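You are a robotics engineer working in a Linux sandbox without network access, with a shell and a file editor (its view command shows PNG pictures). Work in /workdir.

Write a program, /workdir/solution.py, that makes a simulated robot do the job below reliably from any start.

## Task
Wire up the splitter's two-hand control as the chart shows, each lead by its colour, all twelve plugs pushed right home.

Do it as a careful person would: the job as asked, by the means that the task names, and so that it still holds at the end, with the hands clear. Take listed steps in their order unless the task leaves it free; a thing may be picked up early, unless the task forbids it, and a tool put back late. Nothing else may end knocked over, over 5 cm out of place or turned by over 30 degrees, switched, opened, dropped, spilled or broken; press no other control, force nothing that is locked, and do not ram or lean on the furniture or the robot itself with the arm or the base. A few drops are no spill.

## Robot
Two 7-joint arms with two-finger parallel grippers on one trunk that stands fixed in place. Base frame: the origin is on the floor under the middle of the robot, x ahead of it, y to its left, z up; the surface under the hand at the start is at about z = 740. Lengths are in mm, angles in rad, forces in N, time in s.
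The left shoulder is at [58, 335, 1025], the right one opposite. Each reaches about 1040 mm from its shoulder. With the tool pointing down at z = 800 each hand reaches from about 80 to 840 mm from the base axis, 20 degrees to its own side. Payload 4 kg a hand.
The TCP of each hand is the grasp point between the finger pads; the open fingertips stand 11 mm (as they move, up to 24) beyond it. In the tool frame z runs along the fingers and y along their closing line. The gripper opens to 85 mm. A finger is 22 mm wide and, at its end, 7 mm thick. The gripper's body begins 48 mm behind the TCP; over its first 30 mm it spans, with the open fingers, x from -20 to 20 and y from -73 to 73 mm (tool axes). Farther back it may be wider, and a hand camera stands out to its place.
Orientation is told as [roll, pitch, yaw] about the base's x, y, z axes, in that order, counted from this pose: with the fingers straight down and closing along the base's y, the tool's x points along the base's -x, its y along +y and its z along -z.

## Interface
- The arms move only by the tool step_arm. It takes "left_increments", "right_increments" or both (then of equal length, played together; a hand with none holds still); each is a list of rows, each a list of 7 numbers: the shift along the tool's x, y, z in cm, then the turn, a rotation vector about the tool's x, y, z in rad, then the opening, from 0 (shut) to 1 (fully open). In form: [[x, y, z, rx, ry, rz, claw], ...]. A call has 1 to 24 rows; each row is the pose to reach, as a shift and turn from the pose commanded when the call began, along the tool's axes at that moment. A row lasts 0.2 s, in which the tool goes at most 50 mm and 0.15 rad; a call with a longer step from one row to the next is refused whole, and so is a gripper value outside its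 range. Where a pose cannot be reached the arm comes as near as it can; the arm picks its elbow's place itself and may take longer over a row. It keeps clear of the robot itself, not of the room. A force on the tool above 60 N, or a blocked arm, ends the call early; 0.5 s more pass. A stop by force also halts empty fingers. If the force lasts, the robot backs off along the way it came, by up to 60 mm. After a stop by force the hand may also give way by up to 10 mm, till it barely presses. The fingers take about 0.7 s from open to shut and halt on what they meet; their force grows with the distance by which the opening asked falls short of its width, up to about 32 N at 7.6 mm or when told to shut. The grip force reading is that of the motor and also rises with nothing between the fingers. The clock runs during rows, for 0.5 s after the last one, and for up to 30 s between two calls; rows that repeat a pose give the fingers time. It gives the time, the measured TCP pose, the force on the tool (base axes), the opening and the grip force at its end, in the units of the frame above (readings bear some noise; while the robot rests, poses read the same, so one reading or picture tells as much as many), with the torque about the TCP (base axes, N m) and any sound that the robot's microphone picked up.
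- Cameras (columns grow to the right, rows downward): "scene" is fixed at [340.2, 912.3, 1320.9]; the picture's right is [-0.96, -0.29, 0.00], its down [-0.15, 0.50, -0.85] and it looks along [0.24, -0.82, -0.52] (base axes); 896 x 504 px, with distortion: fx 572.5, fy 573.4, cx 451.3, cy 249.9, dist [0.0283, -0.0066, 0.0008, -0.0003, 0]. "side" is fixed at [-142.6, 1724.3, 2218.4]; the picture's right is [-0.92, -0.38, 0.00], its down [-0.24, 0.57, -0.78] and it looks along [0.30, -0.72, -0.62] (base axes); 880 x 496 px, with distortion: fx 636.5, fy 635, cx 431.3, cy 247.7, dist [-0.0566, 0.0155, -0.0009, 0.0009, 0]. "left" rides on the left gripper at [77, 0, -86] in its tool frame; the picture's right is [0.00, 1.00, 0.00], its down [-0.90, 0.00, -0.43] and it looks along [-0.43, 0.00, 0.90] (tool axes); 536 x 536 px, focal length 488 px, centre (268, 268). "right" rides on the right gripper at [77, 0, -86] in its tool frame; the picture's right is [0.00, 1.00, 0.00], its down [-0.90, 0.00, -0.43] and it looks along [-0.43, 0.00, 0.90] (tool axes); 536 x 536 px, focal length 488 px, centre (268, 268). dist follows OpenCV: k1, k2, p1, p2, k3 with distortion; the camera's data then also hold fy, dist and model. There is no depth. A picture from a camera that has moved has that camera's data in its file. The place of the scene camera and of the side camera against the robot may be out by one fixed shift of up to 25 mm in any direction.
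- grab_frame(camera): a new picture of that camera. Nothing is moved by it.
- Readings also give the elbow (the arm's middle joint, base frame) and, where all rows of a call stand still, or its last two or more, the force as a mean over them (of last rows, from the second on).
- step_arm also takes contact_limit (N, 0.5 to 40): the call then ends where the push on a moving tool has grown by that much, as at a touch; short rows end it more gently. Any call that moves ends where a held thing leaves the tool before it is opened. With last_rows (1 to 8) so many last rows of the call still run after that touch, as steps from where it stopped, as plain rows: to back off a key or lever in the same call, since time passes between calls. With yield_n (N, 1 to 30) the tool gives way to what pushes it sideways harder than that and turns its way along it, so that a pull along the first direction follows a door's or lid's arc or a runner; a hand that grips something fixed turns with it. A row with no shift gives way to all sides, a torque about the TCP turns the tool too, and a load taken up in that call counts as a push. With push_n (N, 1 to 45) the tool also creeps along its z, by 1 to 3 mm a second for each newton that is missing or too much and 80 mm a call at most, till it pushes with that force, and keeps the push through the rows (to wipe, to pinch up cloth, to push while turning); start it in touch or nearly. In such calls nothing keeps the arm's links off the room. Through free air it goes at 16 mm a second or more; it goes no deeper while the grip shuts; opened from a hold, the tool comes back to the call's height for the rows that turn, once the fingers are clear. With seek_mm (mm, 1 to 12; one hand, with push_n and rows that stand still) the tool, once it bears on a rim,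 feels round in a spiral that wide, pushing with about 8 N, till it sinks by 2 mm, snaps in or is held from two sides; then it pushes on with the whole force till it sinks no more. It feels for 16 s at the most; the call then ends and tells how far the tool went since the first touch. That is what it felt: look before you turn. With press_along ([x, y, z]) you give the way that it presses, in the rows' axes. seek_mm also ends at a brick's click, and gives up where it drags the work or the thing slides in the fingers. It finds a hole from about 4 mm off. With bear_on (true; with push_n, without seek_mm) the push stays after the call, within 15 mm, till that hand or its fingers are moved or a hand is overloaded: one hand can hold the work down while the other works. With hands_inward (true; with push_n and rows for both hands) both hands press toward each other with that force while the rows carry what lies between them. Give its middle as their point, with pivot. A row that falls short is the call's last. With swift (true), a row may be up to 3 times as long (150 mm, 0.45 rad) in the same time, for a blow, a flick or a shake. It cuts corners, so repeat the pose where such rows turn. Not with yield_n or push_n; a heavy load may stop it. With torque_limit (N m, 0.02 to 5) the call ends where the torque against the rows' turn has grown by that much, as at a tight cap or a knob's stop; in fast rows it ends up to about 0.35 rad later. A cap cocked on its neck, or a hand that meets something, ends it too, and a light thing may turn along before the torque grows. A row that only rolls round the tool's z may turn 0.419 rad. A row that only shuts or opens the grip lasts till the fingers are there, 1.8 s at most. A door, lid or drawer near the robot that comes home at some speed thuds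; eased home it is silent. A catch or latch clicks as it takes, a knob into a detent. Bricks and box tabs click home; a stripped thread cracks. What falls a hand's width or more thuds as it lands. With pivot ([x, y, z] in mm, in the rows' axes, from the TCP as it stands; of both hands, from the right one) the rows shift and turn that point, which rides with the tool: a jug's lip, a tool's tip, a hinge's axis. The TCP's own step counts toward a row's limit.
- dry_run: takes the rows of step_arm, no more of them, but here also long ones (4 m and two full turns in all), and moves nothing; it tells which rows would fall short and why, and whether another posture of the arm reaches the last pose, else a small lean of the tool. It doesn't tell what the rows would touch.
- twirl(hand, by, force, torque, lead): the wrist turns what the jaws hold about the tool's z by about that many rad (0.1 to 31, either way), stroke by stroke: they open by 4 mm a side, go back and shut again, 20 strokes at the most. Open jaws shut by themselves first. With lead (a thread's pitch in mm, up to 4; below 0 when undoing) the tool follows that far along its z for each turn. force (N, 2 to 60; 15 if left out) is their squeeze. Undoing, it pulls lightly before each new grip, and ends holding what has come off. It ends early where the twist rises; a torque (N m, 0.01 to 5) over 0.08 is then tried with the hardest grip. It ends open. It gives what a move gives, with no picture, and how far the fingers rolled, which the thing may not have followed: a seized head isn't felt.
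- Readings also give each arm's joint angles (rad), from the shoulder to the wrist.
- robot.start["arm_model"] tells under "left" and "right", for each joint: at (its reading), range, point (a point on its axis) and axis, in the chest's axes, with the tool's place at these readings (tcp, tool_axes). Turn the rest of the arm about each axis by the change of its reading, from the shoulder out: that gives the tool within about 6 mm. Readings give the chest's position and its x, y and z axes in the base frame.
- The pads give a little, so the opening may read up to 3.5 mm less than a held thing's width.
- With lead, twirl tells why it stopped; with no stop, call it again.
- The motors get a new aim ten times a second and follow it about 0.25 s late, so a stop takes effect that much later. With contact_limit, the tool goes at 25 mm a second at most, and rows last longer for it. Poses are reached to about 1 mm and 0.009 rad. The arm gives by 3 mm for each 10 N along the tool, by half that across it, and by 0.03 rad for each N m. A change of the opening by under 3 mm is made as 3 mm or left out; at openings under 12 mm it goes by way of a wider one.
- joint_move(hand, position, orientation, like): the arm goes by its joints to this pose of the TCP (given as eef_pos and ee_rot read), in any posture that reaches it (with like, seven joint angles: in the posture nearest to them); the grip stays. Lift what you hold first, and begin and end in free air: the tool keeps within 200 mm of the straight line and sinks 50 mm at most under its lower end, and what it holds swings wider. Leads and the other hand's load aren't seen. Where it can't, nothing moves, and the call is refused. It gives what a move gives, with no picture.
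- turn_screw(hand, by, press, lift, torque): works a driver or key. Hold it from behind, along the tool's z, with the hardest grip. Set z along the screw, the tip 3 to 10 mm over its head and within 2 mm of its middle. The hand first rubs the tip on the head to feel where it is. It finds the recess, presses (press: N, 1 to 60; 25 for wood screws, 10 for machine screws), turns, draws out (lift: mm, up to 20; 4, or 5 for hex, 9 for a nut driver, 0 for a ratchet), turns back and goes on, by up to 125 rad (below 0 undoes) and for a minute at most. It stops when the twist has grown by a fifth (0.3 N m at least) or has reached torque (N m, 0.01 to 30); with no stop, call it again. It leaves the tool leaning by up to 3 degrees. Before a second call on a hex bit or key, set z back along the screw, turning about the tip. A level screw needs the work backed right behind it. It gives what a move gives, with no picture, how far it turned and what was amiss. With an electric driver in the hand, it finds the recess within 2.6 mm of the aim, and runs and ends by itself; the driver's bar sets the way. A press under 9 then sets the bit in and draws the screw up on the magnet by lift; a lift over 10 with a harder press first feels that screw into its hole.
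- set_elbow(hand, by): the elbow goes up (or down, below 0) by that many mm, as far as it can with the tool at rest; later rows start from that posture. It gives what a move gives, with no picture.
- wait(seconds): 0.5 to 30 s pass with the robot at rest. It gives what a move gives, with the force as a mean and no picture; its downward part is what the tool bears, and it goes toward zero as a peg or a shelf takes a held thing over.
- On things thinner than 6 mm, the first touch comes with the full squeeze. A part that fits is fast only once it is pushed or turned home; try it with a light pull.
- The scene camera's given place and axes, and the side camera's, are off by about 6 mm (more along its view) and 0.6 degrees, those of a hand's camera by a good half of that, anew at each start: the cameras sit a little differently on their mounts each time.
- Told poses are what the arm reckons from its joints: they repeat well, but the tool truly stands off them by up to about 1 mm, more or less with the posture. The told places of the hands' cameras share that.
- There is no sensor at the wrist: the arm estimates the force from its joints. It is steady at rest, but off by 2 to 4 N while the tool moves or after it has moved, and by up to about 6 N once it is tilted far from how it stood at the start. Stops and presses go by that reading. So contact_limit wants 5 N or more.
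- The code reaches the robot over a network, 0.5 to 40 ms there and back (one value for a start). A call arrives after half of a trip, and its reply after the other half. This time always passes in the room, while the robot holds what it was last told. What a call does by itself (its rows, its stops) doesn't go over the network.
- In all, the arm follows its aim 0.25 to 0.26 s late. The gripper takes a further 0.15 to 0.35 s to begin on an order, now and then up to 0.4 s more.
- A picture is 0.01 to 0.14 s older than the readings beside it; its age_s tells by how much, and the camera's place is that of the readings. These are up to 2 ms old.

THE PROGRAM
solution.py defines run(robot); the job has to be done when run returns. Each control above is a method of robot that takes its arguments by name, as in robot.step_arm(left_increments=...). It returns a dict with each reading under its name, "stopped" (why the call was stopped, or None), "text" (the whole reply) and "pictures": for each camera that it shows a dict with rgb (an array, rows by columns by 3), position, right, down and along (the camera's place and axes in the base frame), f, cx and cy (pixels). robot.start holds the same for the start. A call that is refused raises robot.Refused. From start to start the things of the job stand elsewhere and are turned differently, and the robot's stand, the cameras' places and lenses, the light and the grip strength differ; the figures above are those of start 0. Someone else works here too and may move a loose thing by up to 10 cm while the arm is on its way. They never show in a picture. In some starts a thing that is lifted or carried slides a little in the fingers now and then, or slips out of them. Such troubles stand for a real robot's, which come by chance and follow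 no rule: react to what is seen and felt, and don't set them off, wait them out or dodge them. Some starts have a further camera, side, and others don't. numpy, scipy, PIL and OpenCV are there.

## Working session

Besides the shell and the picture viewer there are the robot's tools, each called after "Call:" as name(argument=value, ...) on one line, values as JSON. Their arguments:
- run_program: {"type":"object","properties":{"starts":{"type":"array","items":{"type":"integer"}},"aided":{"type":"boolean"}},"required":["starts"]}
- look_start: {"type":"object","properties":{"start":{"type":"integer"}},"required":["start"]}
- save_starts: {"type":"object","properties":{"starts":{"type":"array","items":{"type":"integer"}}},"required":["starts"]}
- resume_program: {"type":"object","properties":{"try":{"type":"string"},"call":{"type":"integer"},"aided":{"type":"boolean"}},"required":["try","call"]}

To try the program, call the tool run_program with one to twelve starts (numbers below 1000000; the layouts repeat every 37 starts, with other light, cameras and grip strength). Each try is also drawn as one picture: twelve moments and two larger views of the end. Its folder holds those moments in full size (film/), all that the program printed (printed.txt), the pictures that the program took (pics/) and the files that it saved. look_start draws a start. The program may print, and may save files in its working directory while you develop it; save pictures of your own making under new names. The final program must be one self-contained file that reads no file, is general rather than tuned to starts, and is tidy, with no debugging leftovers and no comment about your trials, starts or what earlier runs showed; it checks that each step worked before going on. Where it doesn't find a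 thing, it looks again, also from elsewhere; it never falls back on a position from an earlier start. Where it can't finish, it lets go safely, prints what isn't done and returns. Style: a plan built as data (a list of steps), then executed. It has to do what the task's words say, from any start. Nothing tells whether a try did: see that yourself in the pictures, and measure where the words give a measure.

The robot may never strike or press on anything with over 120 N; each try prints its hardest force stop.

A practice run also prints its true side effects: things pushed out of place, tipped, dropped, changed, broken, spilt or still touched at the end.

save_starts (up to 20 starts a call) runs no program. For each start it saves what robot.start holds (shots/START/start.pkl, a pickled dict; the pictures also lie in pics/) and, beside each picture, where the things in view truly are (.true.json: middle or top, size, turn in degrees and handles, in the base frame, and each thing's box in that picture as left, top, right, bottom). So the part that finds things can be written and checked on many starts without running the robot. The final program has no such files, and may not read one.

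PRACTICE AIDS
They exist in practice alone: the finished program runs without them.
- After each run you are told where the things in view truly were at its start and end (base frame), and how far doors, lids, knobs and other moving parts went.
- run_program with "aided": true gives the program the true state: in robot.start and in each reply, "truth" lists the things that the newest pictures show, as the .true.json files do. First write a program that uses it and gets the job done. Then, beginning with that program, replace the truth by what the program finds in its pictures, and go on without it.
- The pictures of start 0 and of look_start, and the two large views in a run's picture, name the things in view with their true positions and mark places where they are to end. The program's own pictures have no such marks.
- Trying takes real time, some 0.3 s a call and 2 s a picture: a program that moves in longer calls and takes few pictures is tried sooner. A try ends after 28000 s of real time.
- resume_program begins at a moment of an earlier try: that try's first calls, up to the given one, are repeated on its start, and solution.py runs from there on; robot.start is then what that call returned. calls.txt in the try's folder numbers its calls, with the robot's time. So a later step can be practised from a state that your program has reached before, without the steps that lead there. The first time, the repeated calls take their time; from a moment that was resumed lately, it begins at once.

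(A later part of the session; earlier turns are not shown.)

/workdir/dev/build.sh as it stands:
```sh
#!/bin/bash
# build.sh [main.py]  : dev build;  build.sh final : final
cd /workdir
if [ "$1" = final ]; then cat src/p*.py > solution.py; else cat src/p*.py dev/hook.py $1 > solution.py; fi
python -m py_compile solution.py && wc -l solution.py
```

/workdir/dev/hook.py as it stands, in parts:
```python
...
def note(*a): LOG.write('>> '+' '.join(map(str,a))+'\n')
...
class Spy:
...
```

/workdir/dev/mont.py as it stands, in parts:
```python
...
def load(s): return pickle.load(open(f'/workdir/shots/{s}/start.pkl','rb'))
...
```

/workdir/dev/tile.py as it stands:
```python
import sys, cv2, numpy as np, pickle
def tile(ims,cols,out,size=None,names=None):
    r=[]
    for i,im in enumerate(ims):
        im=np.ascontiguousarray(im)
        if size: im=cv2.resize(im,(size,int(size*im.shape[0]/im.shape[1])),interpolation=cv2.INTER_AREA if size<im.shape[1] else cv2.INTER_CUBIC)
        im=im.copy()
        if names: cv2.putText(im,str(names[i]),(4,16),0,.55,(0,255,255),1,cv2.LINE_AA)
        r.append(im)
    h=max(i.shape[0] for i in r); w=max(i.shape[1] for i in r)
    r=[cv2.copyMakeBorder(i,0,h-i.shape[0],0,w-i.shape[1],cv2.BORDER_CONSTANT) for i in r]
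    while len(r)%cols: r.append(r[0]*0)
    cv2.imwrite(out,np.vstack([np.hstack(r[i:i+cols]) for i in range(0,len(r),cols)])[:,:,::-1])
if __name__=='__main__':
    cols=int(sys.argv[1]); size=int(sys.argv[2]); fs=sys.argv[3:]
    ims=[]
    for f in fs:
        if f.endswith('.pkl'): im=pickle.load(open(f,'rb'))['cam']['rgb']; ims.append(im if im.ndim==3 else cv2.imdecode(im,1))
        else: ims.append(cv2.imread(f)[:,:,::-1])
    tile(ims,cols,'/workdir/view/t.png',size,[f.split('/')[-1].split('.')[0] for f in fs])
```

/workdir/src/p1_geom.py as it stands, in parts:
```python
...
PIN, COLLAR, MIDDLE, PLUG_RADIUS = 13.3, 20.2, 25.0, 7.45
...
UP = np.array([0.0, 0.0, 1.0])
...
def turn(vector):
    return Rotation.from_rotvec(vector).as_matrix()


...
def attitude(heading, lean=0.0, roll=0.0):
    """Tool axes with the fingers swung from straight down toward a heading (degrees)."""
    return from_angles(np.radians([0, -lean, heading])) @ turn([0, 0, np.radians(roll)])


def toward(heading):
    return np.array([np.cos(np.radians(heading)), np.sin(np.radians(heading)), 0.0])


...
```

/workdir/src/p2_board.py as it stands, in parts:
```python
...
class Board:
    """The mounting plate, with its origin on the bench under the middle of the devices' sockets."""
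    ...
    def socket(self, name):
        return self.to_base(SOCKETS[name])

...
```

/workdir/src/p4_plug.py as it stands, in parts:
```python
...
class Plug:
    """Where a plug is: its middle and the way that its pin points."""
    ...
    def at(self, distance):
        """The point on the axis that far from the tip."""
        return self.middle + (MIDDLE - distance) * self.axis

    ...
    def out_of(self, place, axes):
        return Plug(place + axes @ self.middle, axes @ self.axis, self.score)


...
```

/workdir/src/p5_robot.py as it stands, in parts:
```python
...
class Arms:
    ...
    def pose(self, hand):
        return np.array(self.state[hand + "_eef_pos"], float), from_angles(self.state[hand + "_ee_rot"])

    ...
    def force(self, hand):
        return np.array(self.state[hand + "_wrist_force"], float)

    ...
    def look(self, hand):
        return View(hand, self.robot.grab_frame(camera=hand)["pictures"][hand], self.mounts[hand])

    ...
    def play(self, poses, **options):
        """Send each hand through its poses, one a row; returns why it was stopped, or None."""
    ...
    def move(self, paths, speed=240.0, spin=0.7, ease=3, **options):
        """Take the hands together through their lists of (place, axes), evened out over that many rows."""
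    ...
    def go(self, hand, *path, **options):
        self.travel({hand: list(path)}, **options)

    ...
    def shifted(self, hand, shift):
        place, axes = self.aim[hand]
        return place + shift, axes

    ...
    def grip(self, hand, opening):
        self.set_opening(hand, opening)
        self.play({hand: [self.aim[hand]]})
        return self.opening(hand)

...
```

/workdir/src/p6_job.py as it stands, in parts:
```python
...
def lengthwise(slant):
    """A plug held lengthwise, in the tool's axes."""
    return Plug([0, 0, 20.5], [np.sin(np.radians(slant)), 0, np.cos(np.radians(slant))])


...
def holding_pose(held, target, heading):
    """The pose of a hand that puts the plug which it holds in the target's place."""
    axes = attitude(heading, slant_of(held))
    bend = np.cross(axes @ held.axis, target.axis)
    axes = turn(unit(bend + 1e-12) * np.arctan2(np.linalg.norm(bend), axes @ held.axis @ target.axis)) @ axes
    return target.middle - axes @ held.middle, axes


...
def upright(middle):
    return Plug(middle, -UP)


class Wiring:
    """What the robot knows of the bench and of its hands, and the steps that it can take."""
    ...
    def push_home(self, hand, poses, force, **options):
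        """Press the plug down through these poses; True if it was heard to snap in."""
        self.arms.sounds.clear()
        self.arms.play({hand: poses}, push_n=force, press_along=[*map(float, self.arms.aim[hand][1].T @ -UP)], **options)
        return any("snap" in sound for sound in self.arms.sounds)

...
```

View /workdir/view/t.png

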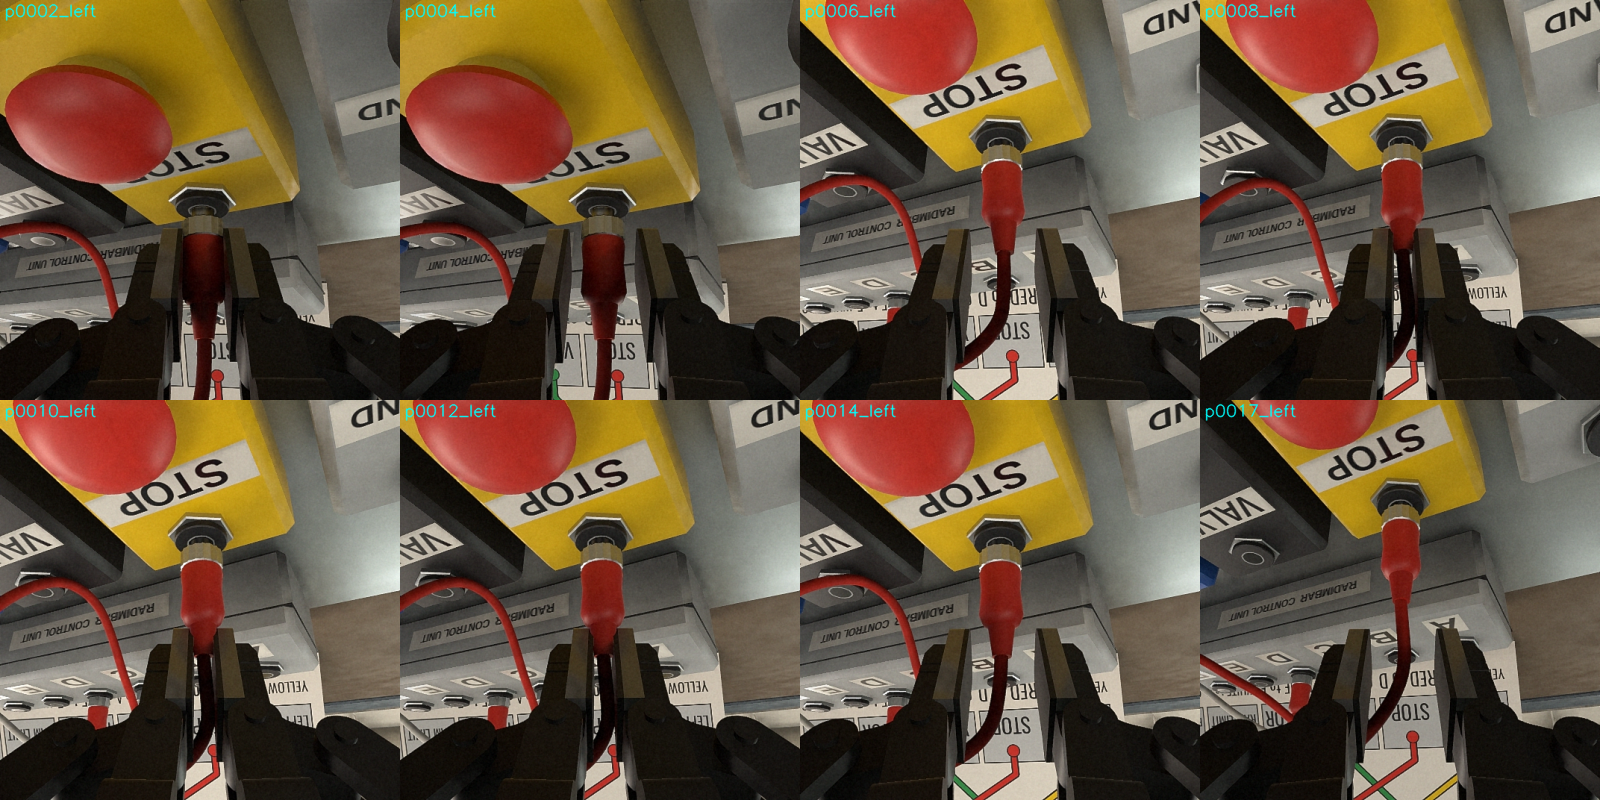

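```bash
cd /workdir && python - <<'E'
import pickle
d=pickle.load(open('/workdir/runs/013_start0/p0183_left.pkl','rb'))
mr=pickle.load(open('/workdir/runs/013_start0/p0174_right.pkl','rb'))['mount']
open('/workdir/dev/m_x.py','w').write(f'''
def run(robot):
    spy=Spy(robot); w=Wiring(spy); spy.job=w; a=w.arms; spy.colour='red'; hand='left'
    w.board=Board({d['board'].tolist()}); a.mounts={{'left':np.array({d['mount'].tolist()}),'right':np.array({mr.tolist()})}}
    w.held[hand]=Plug({d['held']['left'][0].tolist()},{d['held']['left'][1].tolist()}); a.claw[hand]=0.0
    mouth=w.board.socket('STOP'); heading=w.board.heading-25; fw=toward(heading)
    depth=lambda: (mouth - w.held[hand].out_of(*a.pose(hand)).at(0))[2]
    above=lambda h: holding_pose(w.held[hand], upright(mouth + (MIDDLE + h) * UP), heading)
    def tz():
        a.look(hand); t=min((t for t in spy.truth if t['name']=='red plug'),key=lambda t:np.linalg.norm(t['centre']-mouth)); return t['centre'][2],t['tilt']
    def rock(force,offs):
        a.sounds.clear(); z=above(-13.3)[0][2]; p,R=a.aim[hand]; p=np.r_[p[:2],z]
        rows=[(p-k/3*0.55*force*UP,R) for k in (1,2,3)]+[(p-0.55*force*UP+o*fw,R) for o in offs]
        a.play({{hand:rows}}); F=a.force(hand); d=depth(); t=tz(); a.move({{hand:[(p,R)]}},speed=60,ease=1)
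        note('RES   rock',force,F.round(),round(d,1),a.sounds,t); return bool(a.sounds)
    OFF=[-1,-2,-3,-4,-3,-2,-1,0,1,2,1,0,-1,-2,-2.5,-2,-1,0,-1,-1]
    for k,(dx,dt) in enumerate([(None,None),(0,0),(2,0),(-2,0),(0,4),(0,-4),(2.5,-4),(-2.5,4),(0,7),(0,-7)]):
        if dx is not None:
            a.grip(hand,22); w.held[hand]=lengthwise(34); p,R=above(-13.3)
            a.go(hand,(p+dx*fw+3*UP*0,attitude(heading,34+dt)),speed=40); a.grip(hand,0)
            a.go(hand,a.shifted(hand,35*UP),speed=30); a.go(hand,above(4),speed=60); a.look(hand)
        a.sounds.clear(); home=w.push_home(hand,[a.aim[hand]]*3,20,seek_mm=4); note('RES',dx,dt,'seek',round(depth(),1),a.sounds,tz(),(a.pose(hand)[0]-above(0)[0]).round(1)[:2])
        home=rock(22,OFF) or home
        if not home: home=rock(27,OFF)
        if not home: break
''')
E
dev/build.sh dev/m_x.py
```

```text
1000 solution.py
```

Call:
resume_program(try="013_start0", call=182, aided=true)

```text
start 0: the program ran to its end; ended at 326 s after 30 calls; force stops 0; side effects: hc red b is still touched; picture: runs/015_start0/film.png
truly, at the start (base frame, mm): green lead middle [605.0, 405.0, 743.0]; green plug middle [479.0, 420.0, 747.0], turned -89.0 degrees; green plug middle [479.0, 386.0, 747.0], turned -89.0 degrees; yellow lead middle [621.0, -466.0, 743.0]; yellow plug middle [514.0, -397.0, 747.0], turned -116.0 degrees; yellow plug middle [499.0, -427.0, 747.0], turned -116.0 degrees; white lead middle [740.0, 292.0, 743.0]; white plug middle [630.0, 337.0, 747.0], turned -123.0 degrees; white plug middle [612.0, 308.0, 747.0], turned -123.0 degrees; red lead middle [602.0, -226.0, 743.0]; red plug middle [476.0, -212.0, 747.0], turned -89.0 degrees; red plug middle [476.0, -246.0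, 747.0], turned -89.0 degrees; orange lead middle [725.0, 529.0, 743.0]; orange plug middle [604.0, 487.0, 747.0], turned -64.0 degrees; orange plug middle [620.0, 457.0, 747.0], turned -64.0 degrees; blue lead middle [706.0, -290.0, 743.0]
truly, at the end (base frame, mm): green lead middle [605.0, 405.0, 743.0]; green plug middle [479.0, 420.0, 747.0], turned -89.0 degrees; green plug middle [479.0, 386.0, 747.0], turned -89.0 degrees; yellow lead middle [621.0, -466.0, 743.0]; yellow plug middle [514.0, -397.0, 747.0], turned -116.0 degrees; yellow plug middle [499.0, -427.0, 747.0], turned -116.0 degrees; white lead middle [630.0, -17.0, 820.0]; white plug middle [699.0, 71.0, 812.0], turned 138.0 degrees; white plug middle [582.0, -67.0, 796.0], turned 100.0 degrees; red lead middle [613.0, 91.0, 830.0]; red plug middle [699.0, 29.0, 812.0], turned -80.0 degrees; red plug middle [576.0, 152.0, 803.0], turned 173.0 degrees; orange lead middle [725.0, 529.0, 743.0]; orange plug middle [604.0, 487.0, 747.0], turned -64.0 degrees; orange plug middle [620.0, 457.0, 747.0], turned -64.0 degrees; blue lead middle [706.0, -290.0, 743.0]
```

```bash
cd /workdir && grep RES runs/015_start0/log.txt; grep -E "pic left  " runs/015_start0/log.txt | cut -c1-100 | head -12
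```

```text
>> RES None None seek 8.8 [] (800.0, 2) [-0.4 -0.1]
>> RES   rock 22 [-2.  3. 23.] 13.2 ['snap'] (796.0, 0)
>> RES 0 0 seek 8.1 [] (801.0, 1) [-0.7 -0.7]
>> RES   rock 22 [ 6. 10. 27.] 13.8 ['snap'] (796.0, 1)
>> RES 2 0 seek 10.2 [] (803.0, 3) [ -9.9 -12.5]
>> RES   rock 22 [ 2.  0. 24.] 11.7 [] (803.0, 12)
>> RES   rock 27 [ 1.  0. 23.] 13.7 [] (802.0, 22)
#11 pic left  [699,29,812]t0 [582,167,813]t0 lerr[0.0,-0.3,-1.9]t-0
#22 pic left  [699,29,812]t0 [576,159,812]t1 lerr[-3.2,-0.6,-3.2]t-0
```

```bash
cd /workdir && cut -c1-190 runs/015_start0/log.txt | sed 's/j\[[^]]*\]//' | sed -n 1,36p
```

```text
#1 push_home t=262/25 l [573,172,815] F[2,0,1] op14.8  e1268 stopped in row 3 (left hand): it sank and bears again, or is held from two sides; the commande
   [[-1.5, 0.8, -5.2]]
#2 pic left tz [699,29,812]t0 [582,167,800]t2 lerr[1.0,-0.4,-1.8]t-1
>> RES None None seek 8.8 [] (800.0, 2) [-0.4 -0.1]
#3 rock t=267/33 l [573,171,810] F[-2,3,23] op14.8  e1259  snap
#4 pic left rock/tz [699,29,812]t0 [582,167,796]t0 lerr[1.2,-0.2,-2.6]t-4
#5 rock t=268/35 l [573,171,811] F[4,-1,1] op14.8  e1263  
>> RES   rock 22 [-2.  3. 23.] 13.2 ['snap'] (796.0, 0)
#6 grip t=269/37 l [573,172,811] F[2,1,1] op22.6  e1263  
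#7  t=270/39 l [573,172,812] F[1,1,0] op22.6  e1289  
#8 grip t=272/41 l [573,172,812] F[0,0,0] op14.8  e1288  
#9  t=274/46 l [574,172,846] F[1,2,-2] op14.8  e1321  pop
#10  t=275/49 l [573,172,828] F[1,1,2] op14.8  e1305  
#11 pic left  [699,29,812]t0 [582,167,813]t0 lerr[0.0,-0.3,-1.9]t-0
#12 push_home t=293/88 l [572,171,817] F[9,6,6] op14.8  e1294  
   [[-0.4, -0.4, -3.9]]
#13 pic left tz [699,29,812]t0 [582,166,801]t1 lerr[0.1,-0.8,-1.4]t-1
>> RES 0 0 seek 8.1 [] (801.0, 1) [-0.7 -0.7]
#14 rock t=298/96 l [572,171,811] F[6,10,27] op14.8  e1284  snap
#15 pic left rock/tz [699,29,812]t0 [582,166,796]t1 lerr[-0.2,-0.6,-2.0]t-1
#16 rock t=299/98 l [573,171,811] F[11,7,4] op14.8  e1289  
>> RES   rock 22 [ 6. 10. 27.] 13.8 ['snap'] (796.0, 1)
#17 grip t=300/100 l [572,171,811] F[2,1,0] op22.6  e1289  
#18  t=301/102 l [569,168,809] F[3,5,2] op23.3  e1293  
#19 grip t=302/104 l [571,172,808] F[4,9,2] op14.8  e1294  
#20  t=305/108 l [567,164,842] F[0,0,-2] op14.8  e1331  pop
#21  t=306/111 l [566,165,825] F[2,1,0] op14.8  e1314  
#22 pic left  [699,29,812]t0 [576,159,812]t1 lerr[-3.2,-0.6,-3.2]t-0
#23 push_home t=314/129 l [563,159,815] F[0,1,0] op14.8  e1299 stopped in row 3 (left hand): it sank and bears again, or is held from two sides; the comman
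   [[-2.4, -5.7, -5.5]]
#24 pic left tz [699,29,812]t0 [575,153,803]t3 lerr[-4.4,-0.6,-3.2]t+2
>> RES 2 0 seek 10.2 [] (803.0, 3) [ -9.9 -12.5]
#25 rock t=319/138 l [567,157,813] F[2,0,24] op14.8  e1289  
#26 pic left rock/tz [699,29,812]t0 [579,151,803]t12 lerr[-5.3,-0.2,-4.5]t+10
#27 rock t=320/140 l [565,158,813] F[3,0,4] op14.8  e1297  
>> RES   rock 22 [ 2.  0. 24.] 11.7 [] (803.0, 12)
```

```bash
cd /workdir && python - <<'E'
import pickle
d=pickle.load(open('/workdir/runs/013_start0/p0183_left.pkl','rb'))
mr=pickle.load(open('/workdir/runs/013_start0/p0174_right.pkl','rb'))['mount']
open('/workdir/dev/m_x.py','w').write(f'''
def run(robot):
    spy=Spy(robot); w=Wiring(spy); spy.job=w; a=w.arms; spy.colour='red'; hand='left'
    w.board=Board({d['board'].tolist()}); a.mounts={{'left':np.array({d['mount'].tolist()}),'right':np.array({mr.tolist()})}}
    w.held[hand]=Plug({d['held']['left'][0].tolist()},{d['held']['left'][1].tolist()}); a.claw[hand]=0.0
    mouth=w.board.socket('STOP'); heading=w.board.heading-25; fw=toward(heading); sd=toward(heading+90)
    depth=lambda: (mouth - w.held[hand].out_of(*a.pose(hand)).at(0))[2]
    above=lambda h: holding_pose(w.held[hand], upright(mouth + (MIDDLE + h) * UP), heading)
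    def tz():
        a.look(hand); t=min((t for t in spy.truth if t['name']=='red plug'),key=lambda t:np.linalg.norm(t['centre']-mouth)); return t['centre'][2],t['tilt']
    def rock(force,reach):
        a.sounds.clear(); z=above(-13.3)[0][2]; p,R=a.aim[hand]; low=np.r_[p[:2],z-0.55*force]-1.0*fw
        offs=np.interp(np.arange(0,4*reach+.1,1),reach*np.array([0,1,3,4]),reach*np.array([0,-1,1,0]))
        rows=[(p+(low-p)*k/3,R) for k in (1,2,3)]+[(low+o*fw,R) for o in offs]
        a.play({{hand:rows}}); F=a.force(hand); d=depth(); t=tz(); a.aim[hand]; a.move({{hand:[(p,R)]}},speed=60,ease=1)
        note('RES   rock',force,reach,F.round(),round(d,1),a.sounds,t); return bool(a.sounds)
    def peck(ex):
        for f,s in [(0,0),(1.5,0),(-1.5,0),(3,0),(-3,0),(.7,1.4),(.7,-1.4),(-.7,1.4),(-.7,-1.4),(4.5,0),(-4.5,0)]:
            o=f*fw+s*sd+ex; p,R=above(0); q=a.aim[hand][0]
            a.play({{hand:[(np.r_[q[:2],p[2]+3.5],R),(p+o+3.5*UP,R),(p+o+1*UP,R),(p+o-3*UP,R),(p+o-6.5*UP,R)]}})
            e=a.pose(hand)[0]-a.aim[hand][0]; note('RES   peck',f,s,round(e@fw,1),round(e@sd,1),round(e[2],1),a.force(hand).round())
            if e[2]<3: return True
    for k,(dx,dy,dt) in enumerate([(None,0,None),(0,0,0),(2,0,0),(-2,0,0),(0,1.5,0),(0,-1.5,0),(0,0,4),(0,0,-4),(2.5,0,-4),(-2.5,0,4),(0,0,7),(0,0,-7)]):
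        if dx is not None:
            a.grip(hand,22); w.held[hand]=lengthwise(34); p,R=above(-13.3)
            a.go(hand,(p+dx*fw,attitude(heading,34+dt)),speed=40); a.grip(hand,0)
            a.go(hand,a.shifted(hand,35*UP),speed=30); a.go(hand,above(4),speed=60); a.look(hand)
        note('RES',dx,dy,dt)
        if not peck(dy*sd): break
        for f,r in ((22,1.5),(24,3),(28,4)):
            home=rock(f,r)
            if home: break
        if not home: break
''')
E
dev/build.sh dev/m_x.py
```

```text
1008 solution.py
```

Call:
resume_program(try="013_start0", call=182, aided=true)

```text
start 0: the program ran to its end; ended at 352 s after 76 calls; force stops 0; side effects: hc red b is still touched; picture: runs/016_start0/film.png
truly, at the start (base frame, mm): green lead middle [605.0, 405.0, 743.0]; green plug middle [479.0, 420.0, 747.0], turned -89.0 degrees; green plug middle [479.0, 386.0, 747.0], turned -89.0 degrees; yellow lead middle [621.0, -466.0, 743.0]; yellow plug middle [514.0, -397.0, 747.0], turned -116.0 degrees; yellow plug middle [499.0, -427.0, 747.0], turned -116.0 degrees; white lead middle [740.0, 292.0, 743.0]; white plug middle [630.0, 337.0, 747.0], turned -123.0 degrees; white plug middle [612.0, 308.0, 747.0], turned -123.0 degrees; red lead middle [602.0, -226.0, 743.0]; red plug middle [476.0, -212.0, 747.0], turned -89.0 degrees; red plug middle [476.0, -246.0, 747.0], turned -89.0 degrees; orange lead middle [725.0, 529.0, 743.0]; orange plug middle [604.0, 487.0, 747.0], turned -64.0 degrees; orange plug middle [620.0, 457.0, 747.0], turned -64.0 degrees; blue lead middle [706.0, -290.0, 743.0]
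truly, at the end (base frame, mm): green lead middle [605.0, 405.0, 743.0]; green plug middle [479.0, 420.0, 747.0], turned -89.0 degrees; green plug middle [479.0, 386.0, 747.0], turned -89.0 degrees; yellow lead middle [621.0, -466.0, 743.0]; yellow plug middle [514.0, -397.0, 747.0], turned -116.0 degrees; yellow plug middle [499.0, -427.0, 747.0], turned -116.0 degrees; white lead middle [630.0, -17.0, 820.0]; white plug middle [699.0, 71.0, 812.0], turned 138.0 degrees; white plug middle [582.0, -67.0, 796.0], turned 100.0 degrees; red lead middle [612.0, 98.0, 830.0]; red plug middle [699.0, 29.0, 812.0], turned -80.0 degrees; red plug middle [583.0, 166.0, 800.0], turned 176.0 degrees; orange lead middle [725.0, 529.0, 743.0]; orange plug middle [604.0, 487.0, 747.0], turned -64.0 degrees; orange plug middle [620.0, 457.0, 747.0], turned -64.0 degrees; blue lead middle [706.0, -290.0, 743.0]
```

```bash
cd /workdir && grep -E "RES|pic left  " runs/016_start0/log.txt | sed 's/>> RES//; s/pic left  \[699,29,812\]t. //' | cut -c1-100
```

```text
 None 0 None
   peck 0 0 0.8 -0.4 2.6 [1. 1. 7.]
   rock 22 1.5 [-2.  3. 24.] 13.3 ['snap'] (796.0, 0)
#10 [582,167,813]t0 lerr[0.5,-0.7,-1.2]t-0
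 0 0 0
   peck 0 0 -0.6 -0.2 2.8 [2. 2. 5.]
   rock 22 1.5 [-1.  5. 21.] 13.0 ['snap'] (796.0, 1)
#20 [581,168,814]t1 lerr[1.0,-0.1,-3.3]t+1
 2 0 0
   peck 0 0 1.3 -0.5 2.1 [2. 0. 5.]
   rock 22 1.5 [ 1.  2. 22.] 13.8 ['snap'] (796.0, 1)
#30 [584,166,813]t2 lerr[-1.6,-0.7,-0.5]t+2
 -2 0 0
   peck 0 0 -0.1 0.1 5.2 [-1.  3.  9.]
   peck 1.5 0 -0.6 -0.1 5.3 [-1.  3.  9.]
   peck -1.5 0 -0.1 -0.1 2.0 [2. 2. 5.]
   rock 22 1.5 [-4.  5. 26.] 10.3 [] (800.0, 2)
   rock 24 3 [-2.  4. 22.] 14.1 ['snap'] (796.0, 1)
#45 [583,167,813]t0 lerr[-0.5,-0.2,-1.4]t-0
 0 1.5 0
   peck 0 0 -0.8 -1.6 2.3 [-1.  0.  5.]
   rock 22 1.5 [-7.  3. 25.] 13.0 ['snap'] (797.0, 2)
#55 [583,167,814]t1 lerr[-1.0,-0.4,-1.5]t+1
 0 -1.5 0
   peck 0 0 -0.3 0.9 2.0 [-1.  4.  5.]
   rock 22 1.5 [-4.  5. 23.] 13.3 ['snap'] (797.0, 2)
#65 [583,167,813]t6 lerr[-0.2,0.1,-1.2]t+6
 0 0 4
   peck 0 0 -0.5 -0.9 4.4 [-0.  5. 11.]
   peck 1.5 0 0.3 -0.2 2.1 [2. 0. 6.]
   rock 22 1.5 [-5.  4. 30.] 8.4 [] (802.0, 5)
   rock 24 3 [-6.  5. 28.] 10.9 [] (801.0, 3)
   rock 28 4 [-8.  5. 25.] 12.5 [] (800.0, 3)
```

```bash
cd /workdir && python - <<'E'
s=open('/workdir/dev/m_x.py').read()
a=s.index("    def rock(force,reach):"); b=s.index("    def peck(ex):")
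s=s[:a]+'''    def rock(force,reach):
        a.sounds.clear(); z=above(-13.3)[0][2]; p,R=a.aim[hand]; low=np.r_[p[:2],z]; pin=mouth-4*UP; give=-force*(0.55*UP+0.07*fw)
        angs=np.radians(np.interp(np.arange(0,4*reach+.1,1.5),reach*np.array([0,1,3,4]),reach*np.array([0,-1,1,0])))
        rows=[(p+(low+give-p)*k/3,R) for k in (1,2,3)]+[(pin+turn(o*sd)@(low-pin)+give,turn(o*sd)@R) for o in angs]
        a.play({hand:rows}); F=a.force(hand); d=depth(); t=tz(); a.aim[hand]; a.move({hand:[(p,R)]},speed=60,ease=1)
        note('RES   rock',force,reach,round(F@fw),round(F@sd),round(F[2]),round(d,1),a.sounds,t); return bool(a.sounds)
'''+s[b:]
s=s.replace("[(None,0,None),(0,0,0),(2,0,0),(-2,0,0),(0,1.5,0),(0,-1.5,0),(0,0,4),(0,0,-4),(2.5,0,-4),(-2.5,0,4),(0,0,7),(0,0,-7)]","[(None,0,None),(0,0,4),(0,0,-4),(2.5,0,-4),(-2.5,0,4),(0,0,7),(0,0,-7),(-2,0,0),(2,0,3),(-2,0,-3),(0,0,0)]")
s=s.replace("""for f,r in ((22,1.5),(24,3),(28,4)):
""","""for f,r in ((22,3),(24,6),(26,3),(30,6)):
            if f==26: a.grip(hand,22); w.held[hand]=lengthwise(34); a.go(hand,above(-9),speed=40); a.grip(hand,0)
""").replace("if e[2]<3:","if e[2]<3.3:")
open('/workdir/dev/m_x.py','w').write(s)
E
dev/build.sh dev/m_x.py
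```

```text
1009 solution.py
```

Call:
resume_program(try="013_start0", call=182, aided=true)

```text
start 0: the program ran to its end; ended at 341 s after 66 calls; force stops 0; side effects: hc red b is still touched; picture: runs/017_start0/film.png
truly, at the start (base frame, mm): green lead middle [605.0, 405.0, 743.0]; green plug middle [479.0, 420.0, 747.0], turned -89.0 degrees; green plug middle [479.0, 386.0, 747.0], turned -89.0 degrees; yellow lead middle [621.0, -466.0, 743.0]; yellow plug middle [514.0, -397.0, 747.0], turned -116.0 degrees; yellow plug middle [499.0, -427.0, 747.0], turned -116.0 degrees; white lead middle [740.0, 292.0, 743.0]; white plug middle [630.0, 337.0, 747.0], turned -123.0 degrees; white plug middle [612.0, 308.0, 747.0], turned -123.0 degrees; red lead middle [602.0, -226.0, 743.0]; red plug middle [476.0, -212.0, 747.0], turned -89.0 degrees; red plug middle [476.0, -246.0, 747.0], turned -89.0 degrees; orange lead middle [725.0, 529.0, 743.0]; orange plug middle [604.0, 487.0, 747.0], turned -64.0 degrees; orange plug middle [620.0, 457.0, 747.0], turned -64.0 degrees; blue lead middle [706.0, -290.0, 743.0]
truly, at the end (base frame, mm): green lead middle [605.0, 405.0, 743.0]; green plug middle [479.0, 420.0, 747.0], turned -89.0 degrees; green plug middle [479.0, 386.0, 747.0], turned -89.0 degrees; yellow lead middle [621.0, -466.0, 743.0]; yellow plug middle [514.0, -397.0, 747.0], turned -116.0 degrees; yellow plug middle [499.0, -427.0, 747.0], turned -116.0 degrees; white lead middle [630.0, -17.0, 820.0]; white plug middle [699.0, 71.0, 812.0], turned 138.0 degrees; white plug middle [582.0, -67.0, 796.0], turned 100.0 degrees; red lead middle [611.0, 99.0, 832.0]; red plug middle [699.0, 29.0, 812.0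], turned -80.0 degrees; red plug middle [577.0, 170.0, 808.0], turned 177.0 degrees; orange lead middle [725.0, 529.0, 743.0]; orange plug middle [604.0, 487.0, 747.0], turned -64.0 degrees; orange plug middle [620.0, 457.0, 747.0], turned -64.0 degrees; blue lead middle [706.0, -290.0, 743.0]
```

```bash
cd /workdir && grep -E "RES|pic left  " runs/017_start0/log.txt | sed 's/>> RES//; s/pic left  \[699,29,812\]t. //' | cut -c1-100
```

```text
 None 0 None
   peck 0 0 0.8 -0.4 2.6 [1. 1. 7.]
   rock 22 3 1 2 21 13.9 ['snap'] (796.0, 0)
#10 [582,167,813]t4 lerr[0.8,-0.8,-1.1]t+4
 0 0 4
   peck 0 0 -0.3 -0.1 6.0 [-2.  4. 13.]
   peck 1.5 0 -0.1 -0.4 3.0 [1. 3. 6.]
   rock 22 3 -5 3 21 14.2 ['snap'] (796.0, 0)
#21 [583,167,814]t4 lerr[-0.8,-0.3,-1.2]t+4
 0 0 -4
   peck 0 0 -0.2 0.1 4.6 [0. 3. 8.]
   peck 1.5 0 -0.5 -0.0 4.7 [-2.  3. 10.]
   peck -1.5 0 -0.5 0.4 3.7 [-2.  2.  8.]
   peck 3 0 -0.0 -0.3 4.7 [-2.  1.  9.]
   peck -3 0 0.5 -0.3 2.2 [ 2. -1.  4.]
   rock 22 3 2 -2 17 15.0 ['snap'] (796.0, 0)
#35 [580,168,814]t6 lerr[1.7,-0.6,-3.0]t+6
 2.5 0 -4
   peck 0 0 -1.0 -0.3 2.6 [0. 2. 4.]
   rock 22 3 -1 0 19 14.5 ['snap'] (796.0, 0)
#45 [584,166,813]t4 lerr[-1.5,-0.5,0.3]t+4
 -2.5 0 4
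   peck 0 0 -0.7 -0.6 3.2 [0. 1. 6.]
   rock 22 3 -5 1 20 14.6 ['snap'] (796.0, 0)
#55 [580,168,811]t8 lerr[2.6,-0.7,-0.8]t+8
 0 0 7
   peck 0 0 -0.7 -0.1 6.9 [-1.  3. 13.]
   peck 1.5 0 -0.1 -0.6 6.5 [-1.  3. 11.]
   peck -1.5 0 -0.8 0.2 6.9 [-3.  3. 13.]
   peck 3 0 0.4 -0.5 3.7 [1. 0. 6.]
   peck -3 0 -0.9 0.0 6.7 [-1.  3. 13.]
   peck 0.7 1.4 -0.5 -0.3 6.6 [-4.  3. 12.]
   peck 0.7 -1.4 -1.0 -0.4 6.4 [-2.  4. 12.]
   peck -0.7 1.4 -1.0 0.4 6.7 [-2.  3. 12.]
   peck -0.7 -1.4 -1.0 -0.5 6.7 [-2.  3. 13.]
   peck 4.5 0 -0.6 -0.3 3.7 [0. 0. 6.]
   peck -4.5 0 -0.5 -0.4 6.7 [-2.  3. 12.]
```

```bash
cd /workdir/runs && python ../dev/tile.py 4 380 $(for s in 0 3; do grep -B1 ">> mouth" 013_start$s/log.txt | grep pic | sed -n '5p;7p;9,12p' | awk -v s=$s '{printf "013_start%d/p%04d_%s.pkl ", s, substr($1,2), $3}'; done); grep -h ">> mouth" 013_start?/log.txt | grep -v "RIGHT HAND" | tr -d '\n' | sed 's/>> mouth//g; s/  */ /g'
```

```text
 C [0.2 0.2 0. ] RAM LIMIT [0.2 0. 0. ] D [-0.2 -1. 0. ] STOP [ 0.8 -0.5 0. ] A [ 1.2 -1. 0. ] VALVE [0.2 0. 0. ] F [ 0. -0.8 0. ] F [ 0.2 -0.8 0. ] MOTOR [ 0.5 -0.5 0. ] B None LEFT HAND [ 0.5 -0.2 0. ] E None C [0. 0.2 0. ] RAM LIMIT [-0.2 0. 0. ] D [ 0.8 -1. 0. ] STOP [0. 0.2 0. ] A [0. 0. 0.] VALVE None F [ 0.2 -0.8 0. ] MOTOR [-0.2 0.2 0. ] B [ 0.2 -1.2 0. ] LEFT HAND [0. 0.2 0. ] E [0.2 0. 0. ]
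```

View /workdir/view/t.png

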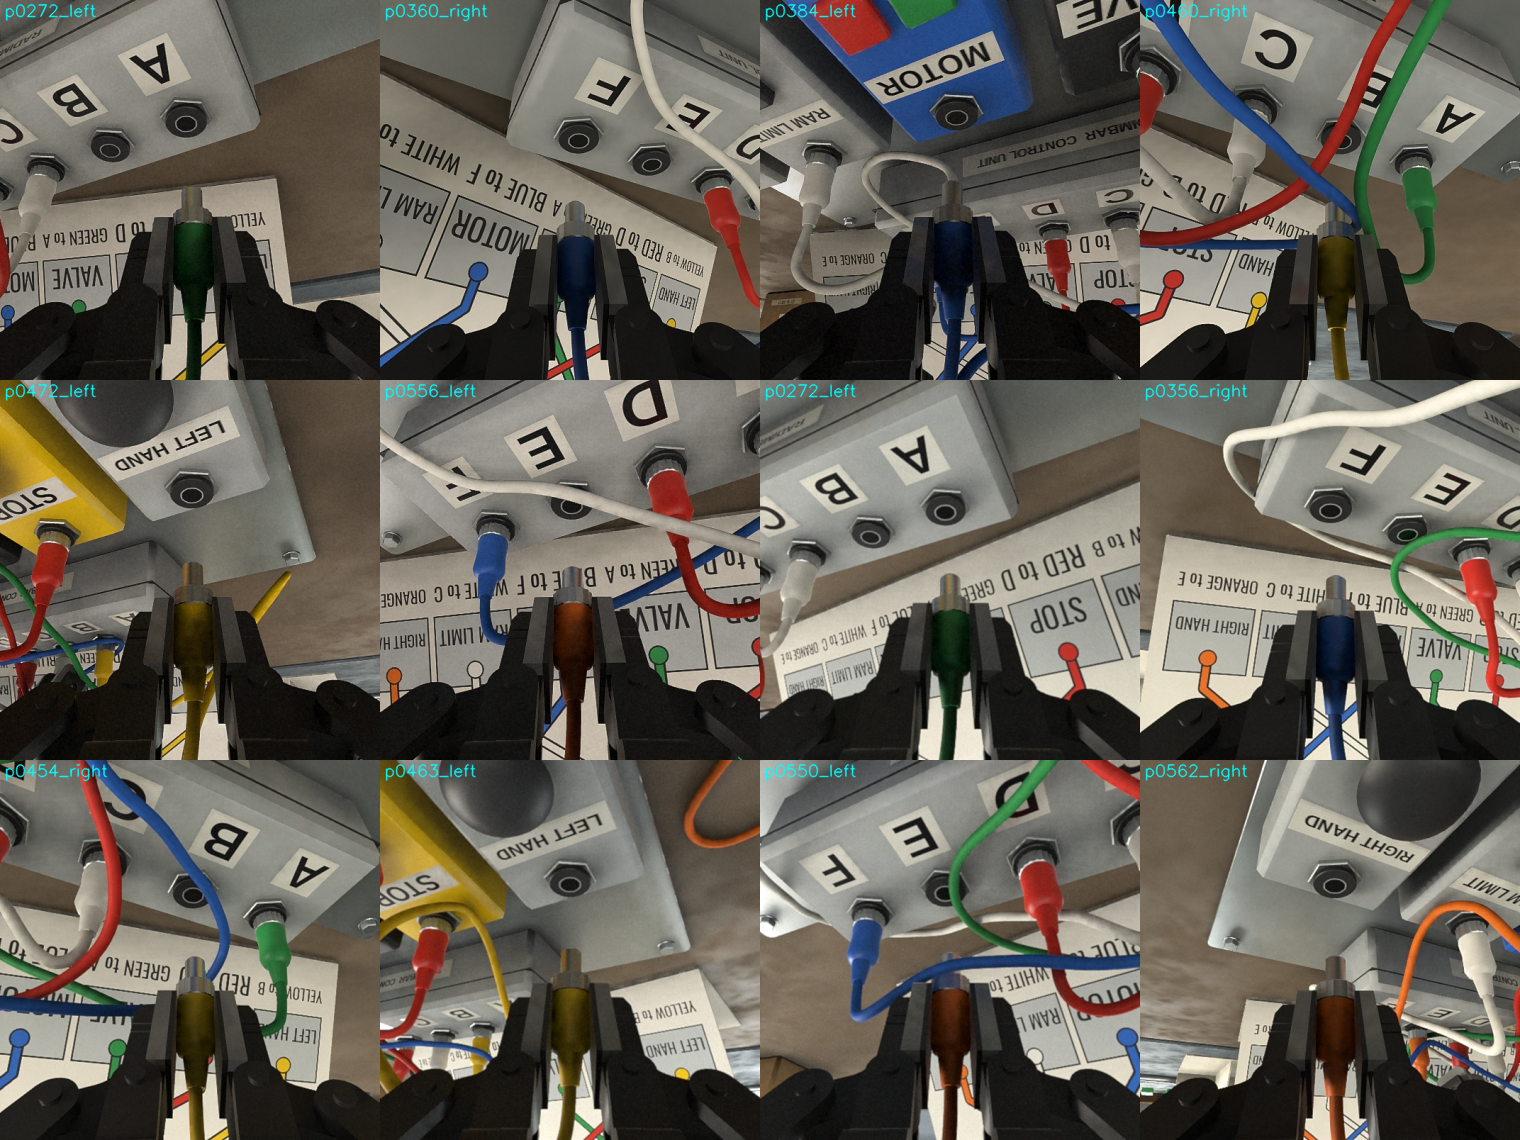

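```bash
cd /workdir; ls src dev; wc -l src/*.py dev/*.py; cat dev/build.sh
```

```text
dev:
base0.py
base1.py
build.sh
cal.pkl
geo.py
hook.py
kin.py
lib.py
m_one.py
m_survey.py
m_x.py
mont.py
ortho.py
sim.py
t1.py
t2.py
t3.py
t4.py
t5.py
t6.py
t7.py
t8.py
tile.py

src:
p1_geom.py
p2_board.py
p3_chart.py
p4_plug.py
p5_robot.py
p6_job.py
  158 src/p1_geom.py
  106 src/p2_board.py
   40 src/p3_chart.py
  181 src/p4_plug.py
  118 src/p5_robot.py
  336 src/p6_job.py
   61 dev/base0.py
   59 dev/base1.py
   17 dev/geo.py
   36 dev/hook.py
   21 dev/kin.py
   22 dev/lib.py
   20 dev/m_one.py
   16 dev/m_survey.py
   34 dev/m_x.py
   13 dev/mont.py
   24 dev/ortho.py
   43 dev/sim.py
   15 dev/t1.py
   18 dev/t2.py
    6 dev/t3.py
   14 dev/t4.py
   26 dev/t5.py
    7 dev/t6.py
   19 dev/t7.py
   22 dev/t8.py
   20 dev/tile.py
 1452 total
#!/bin/bash
# build.sh [main.py]  : dev build;  build.sh final : final
cd /workdir
if [ "$1" = final ]; then cat src/p*.py > solution.py; else cat src/p*.py dev/hook.py $1 > solution.py; fi
python -m py_compile solution.py && wc -l solution.py
```

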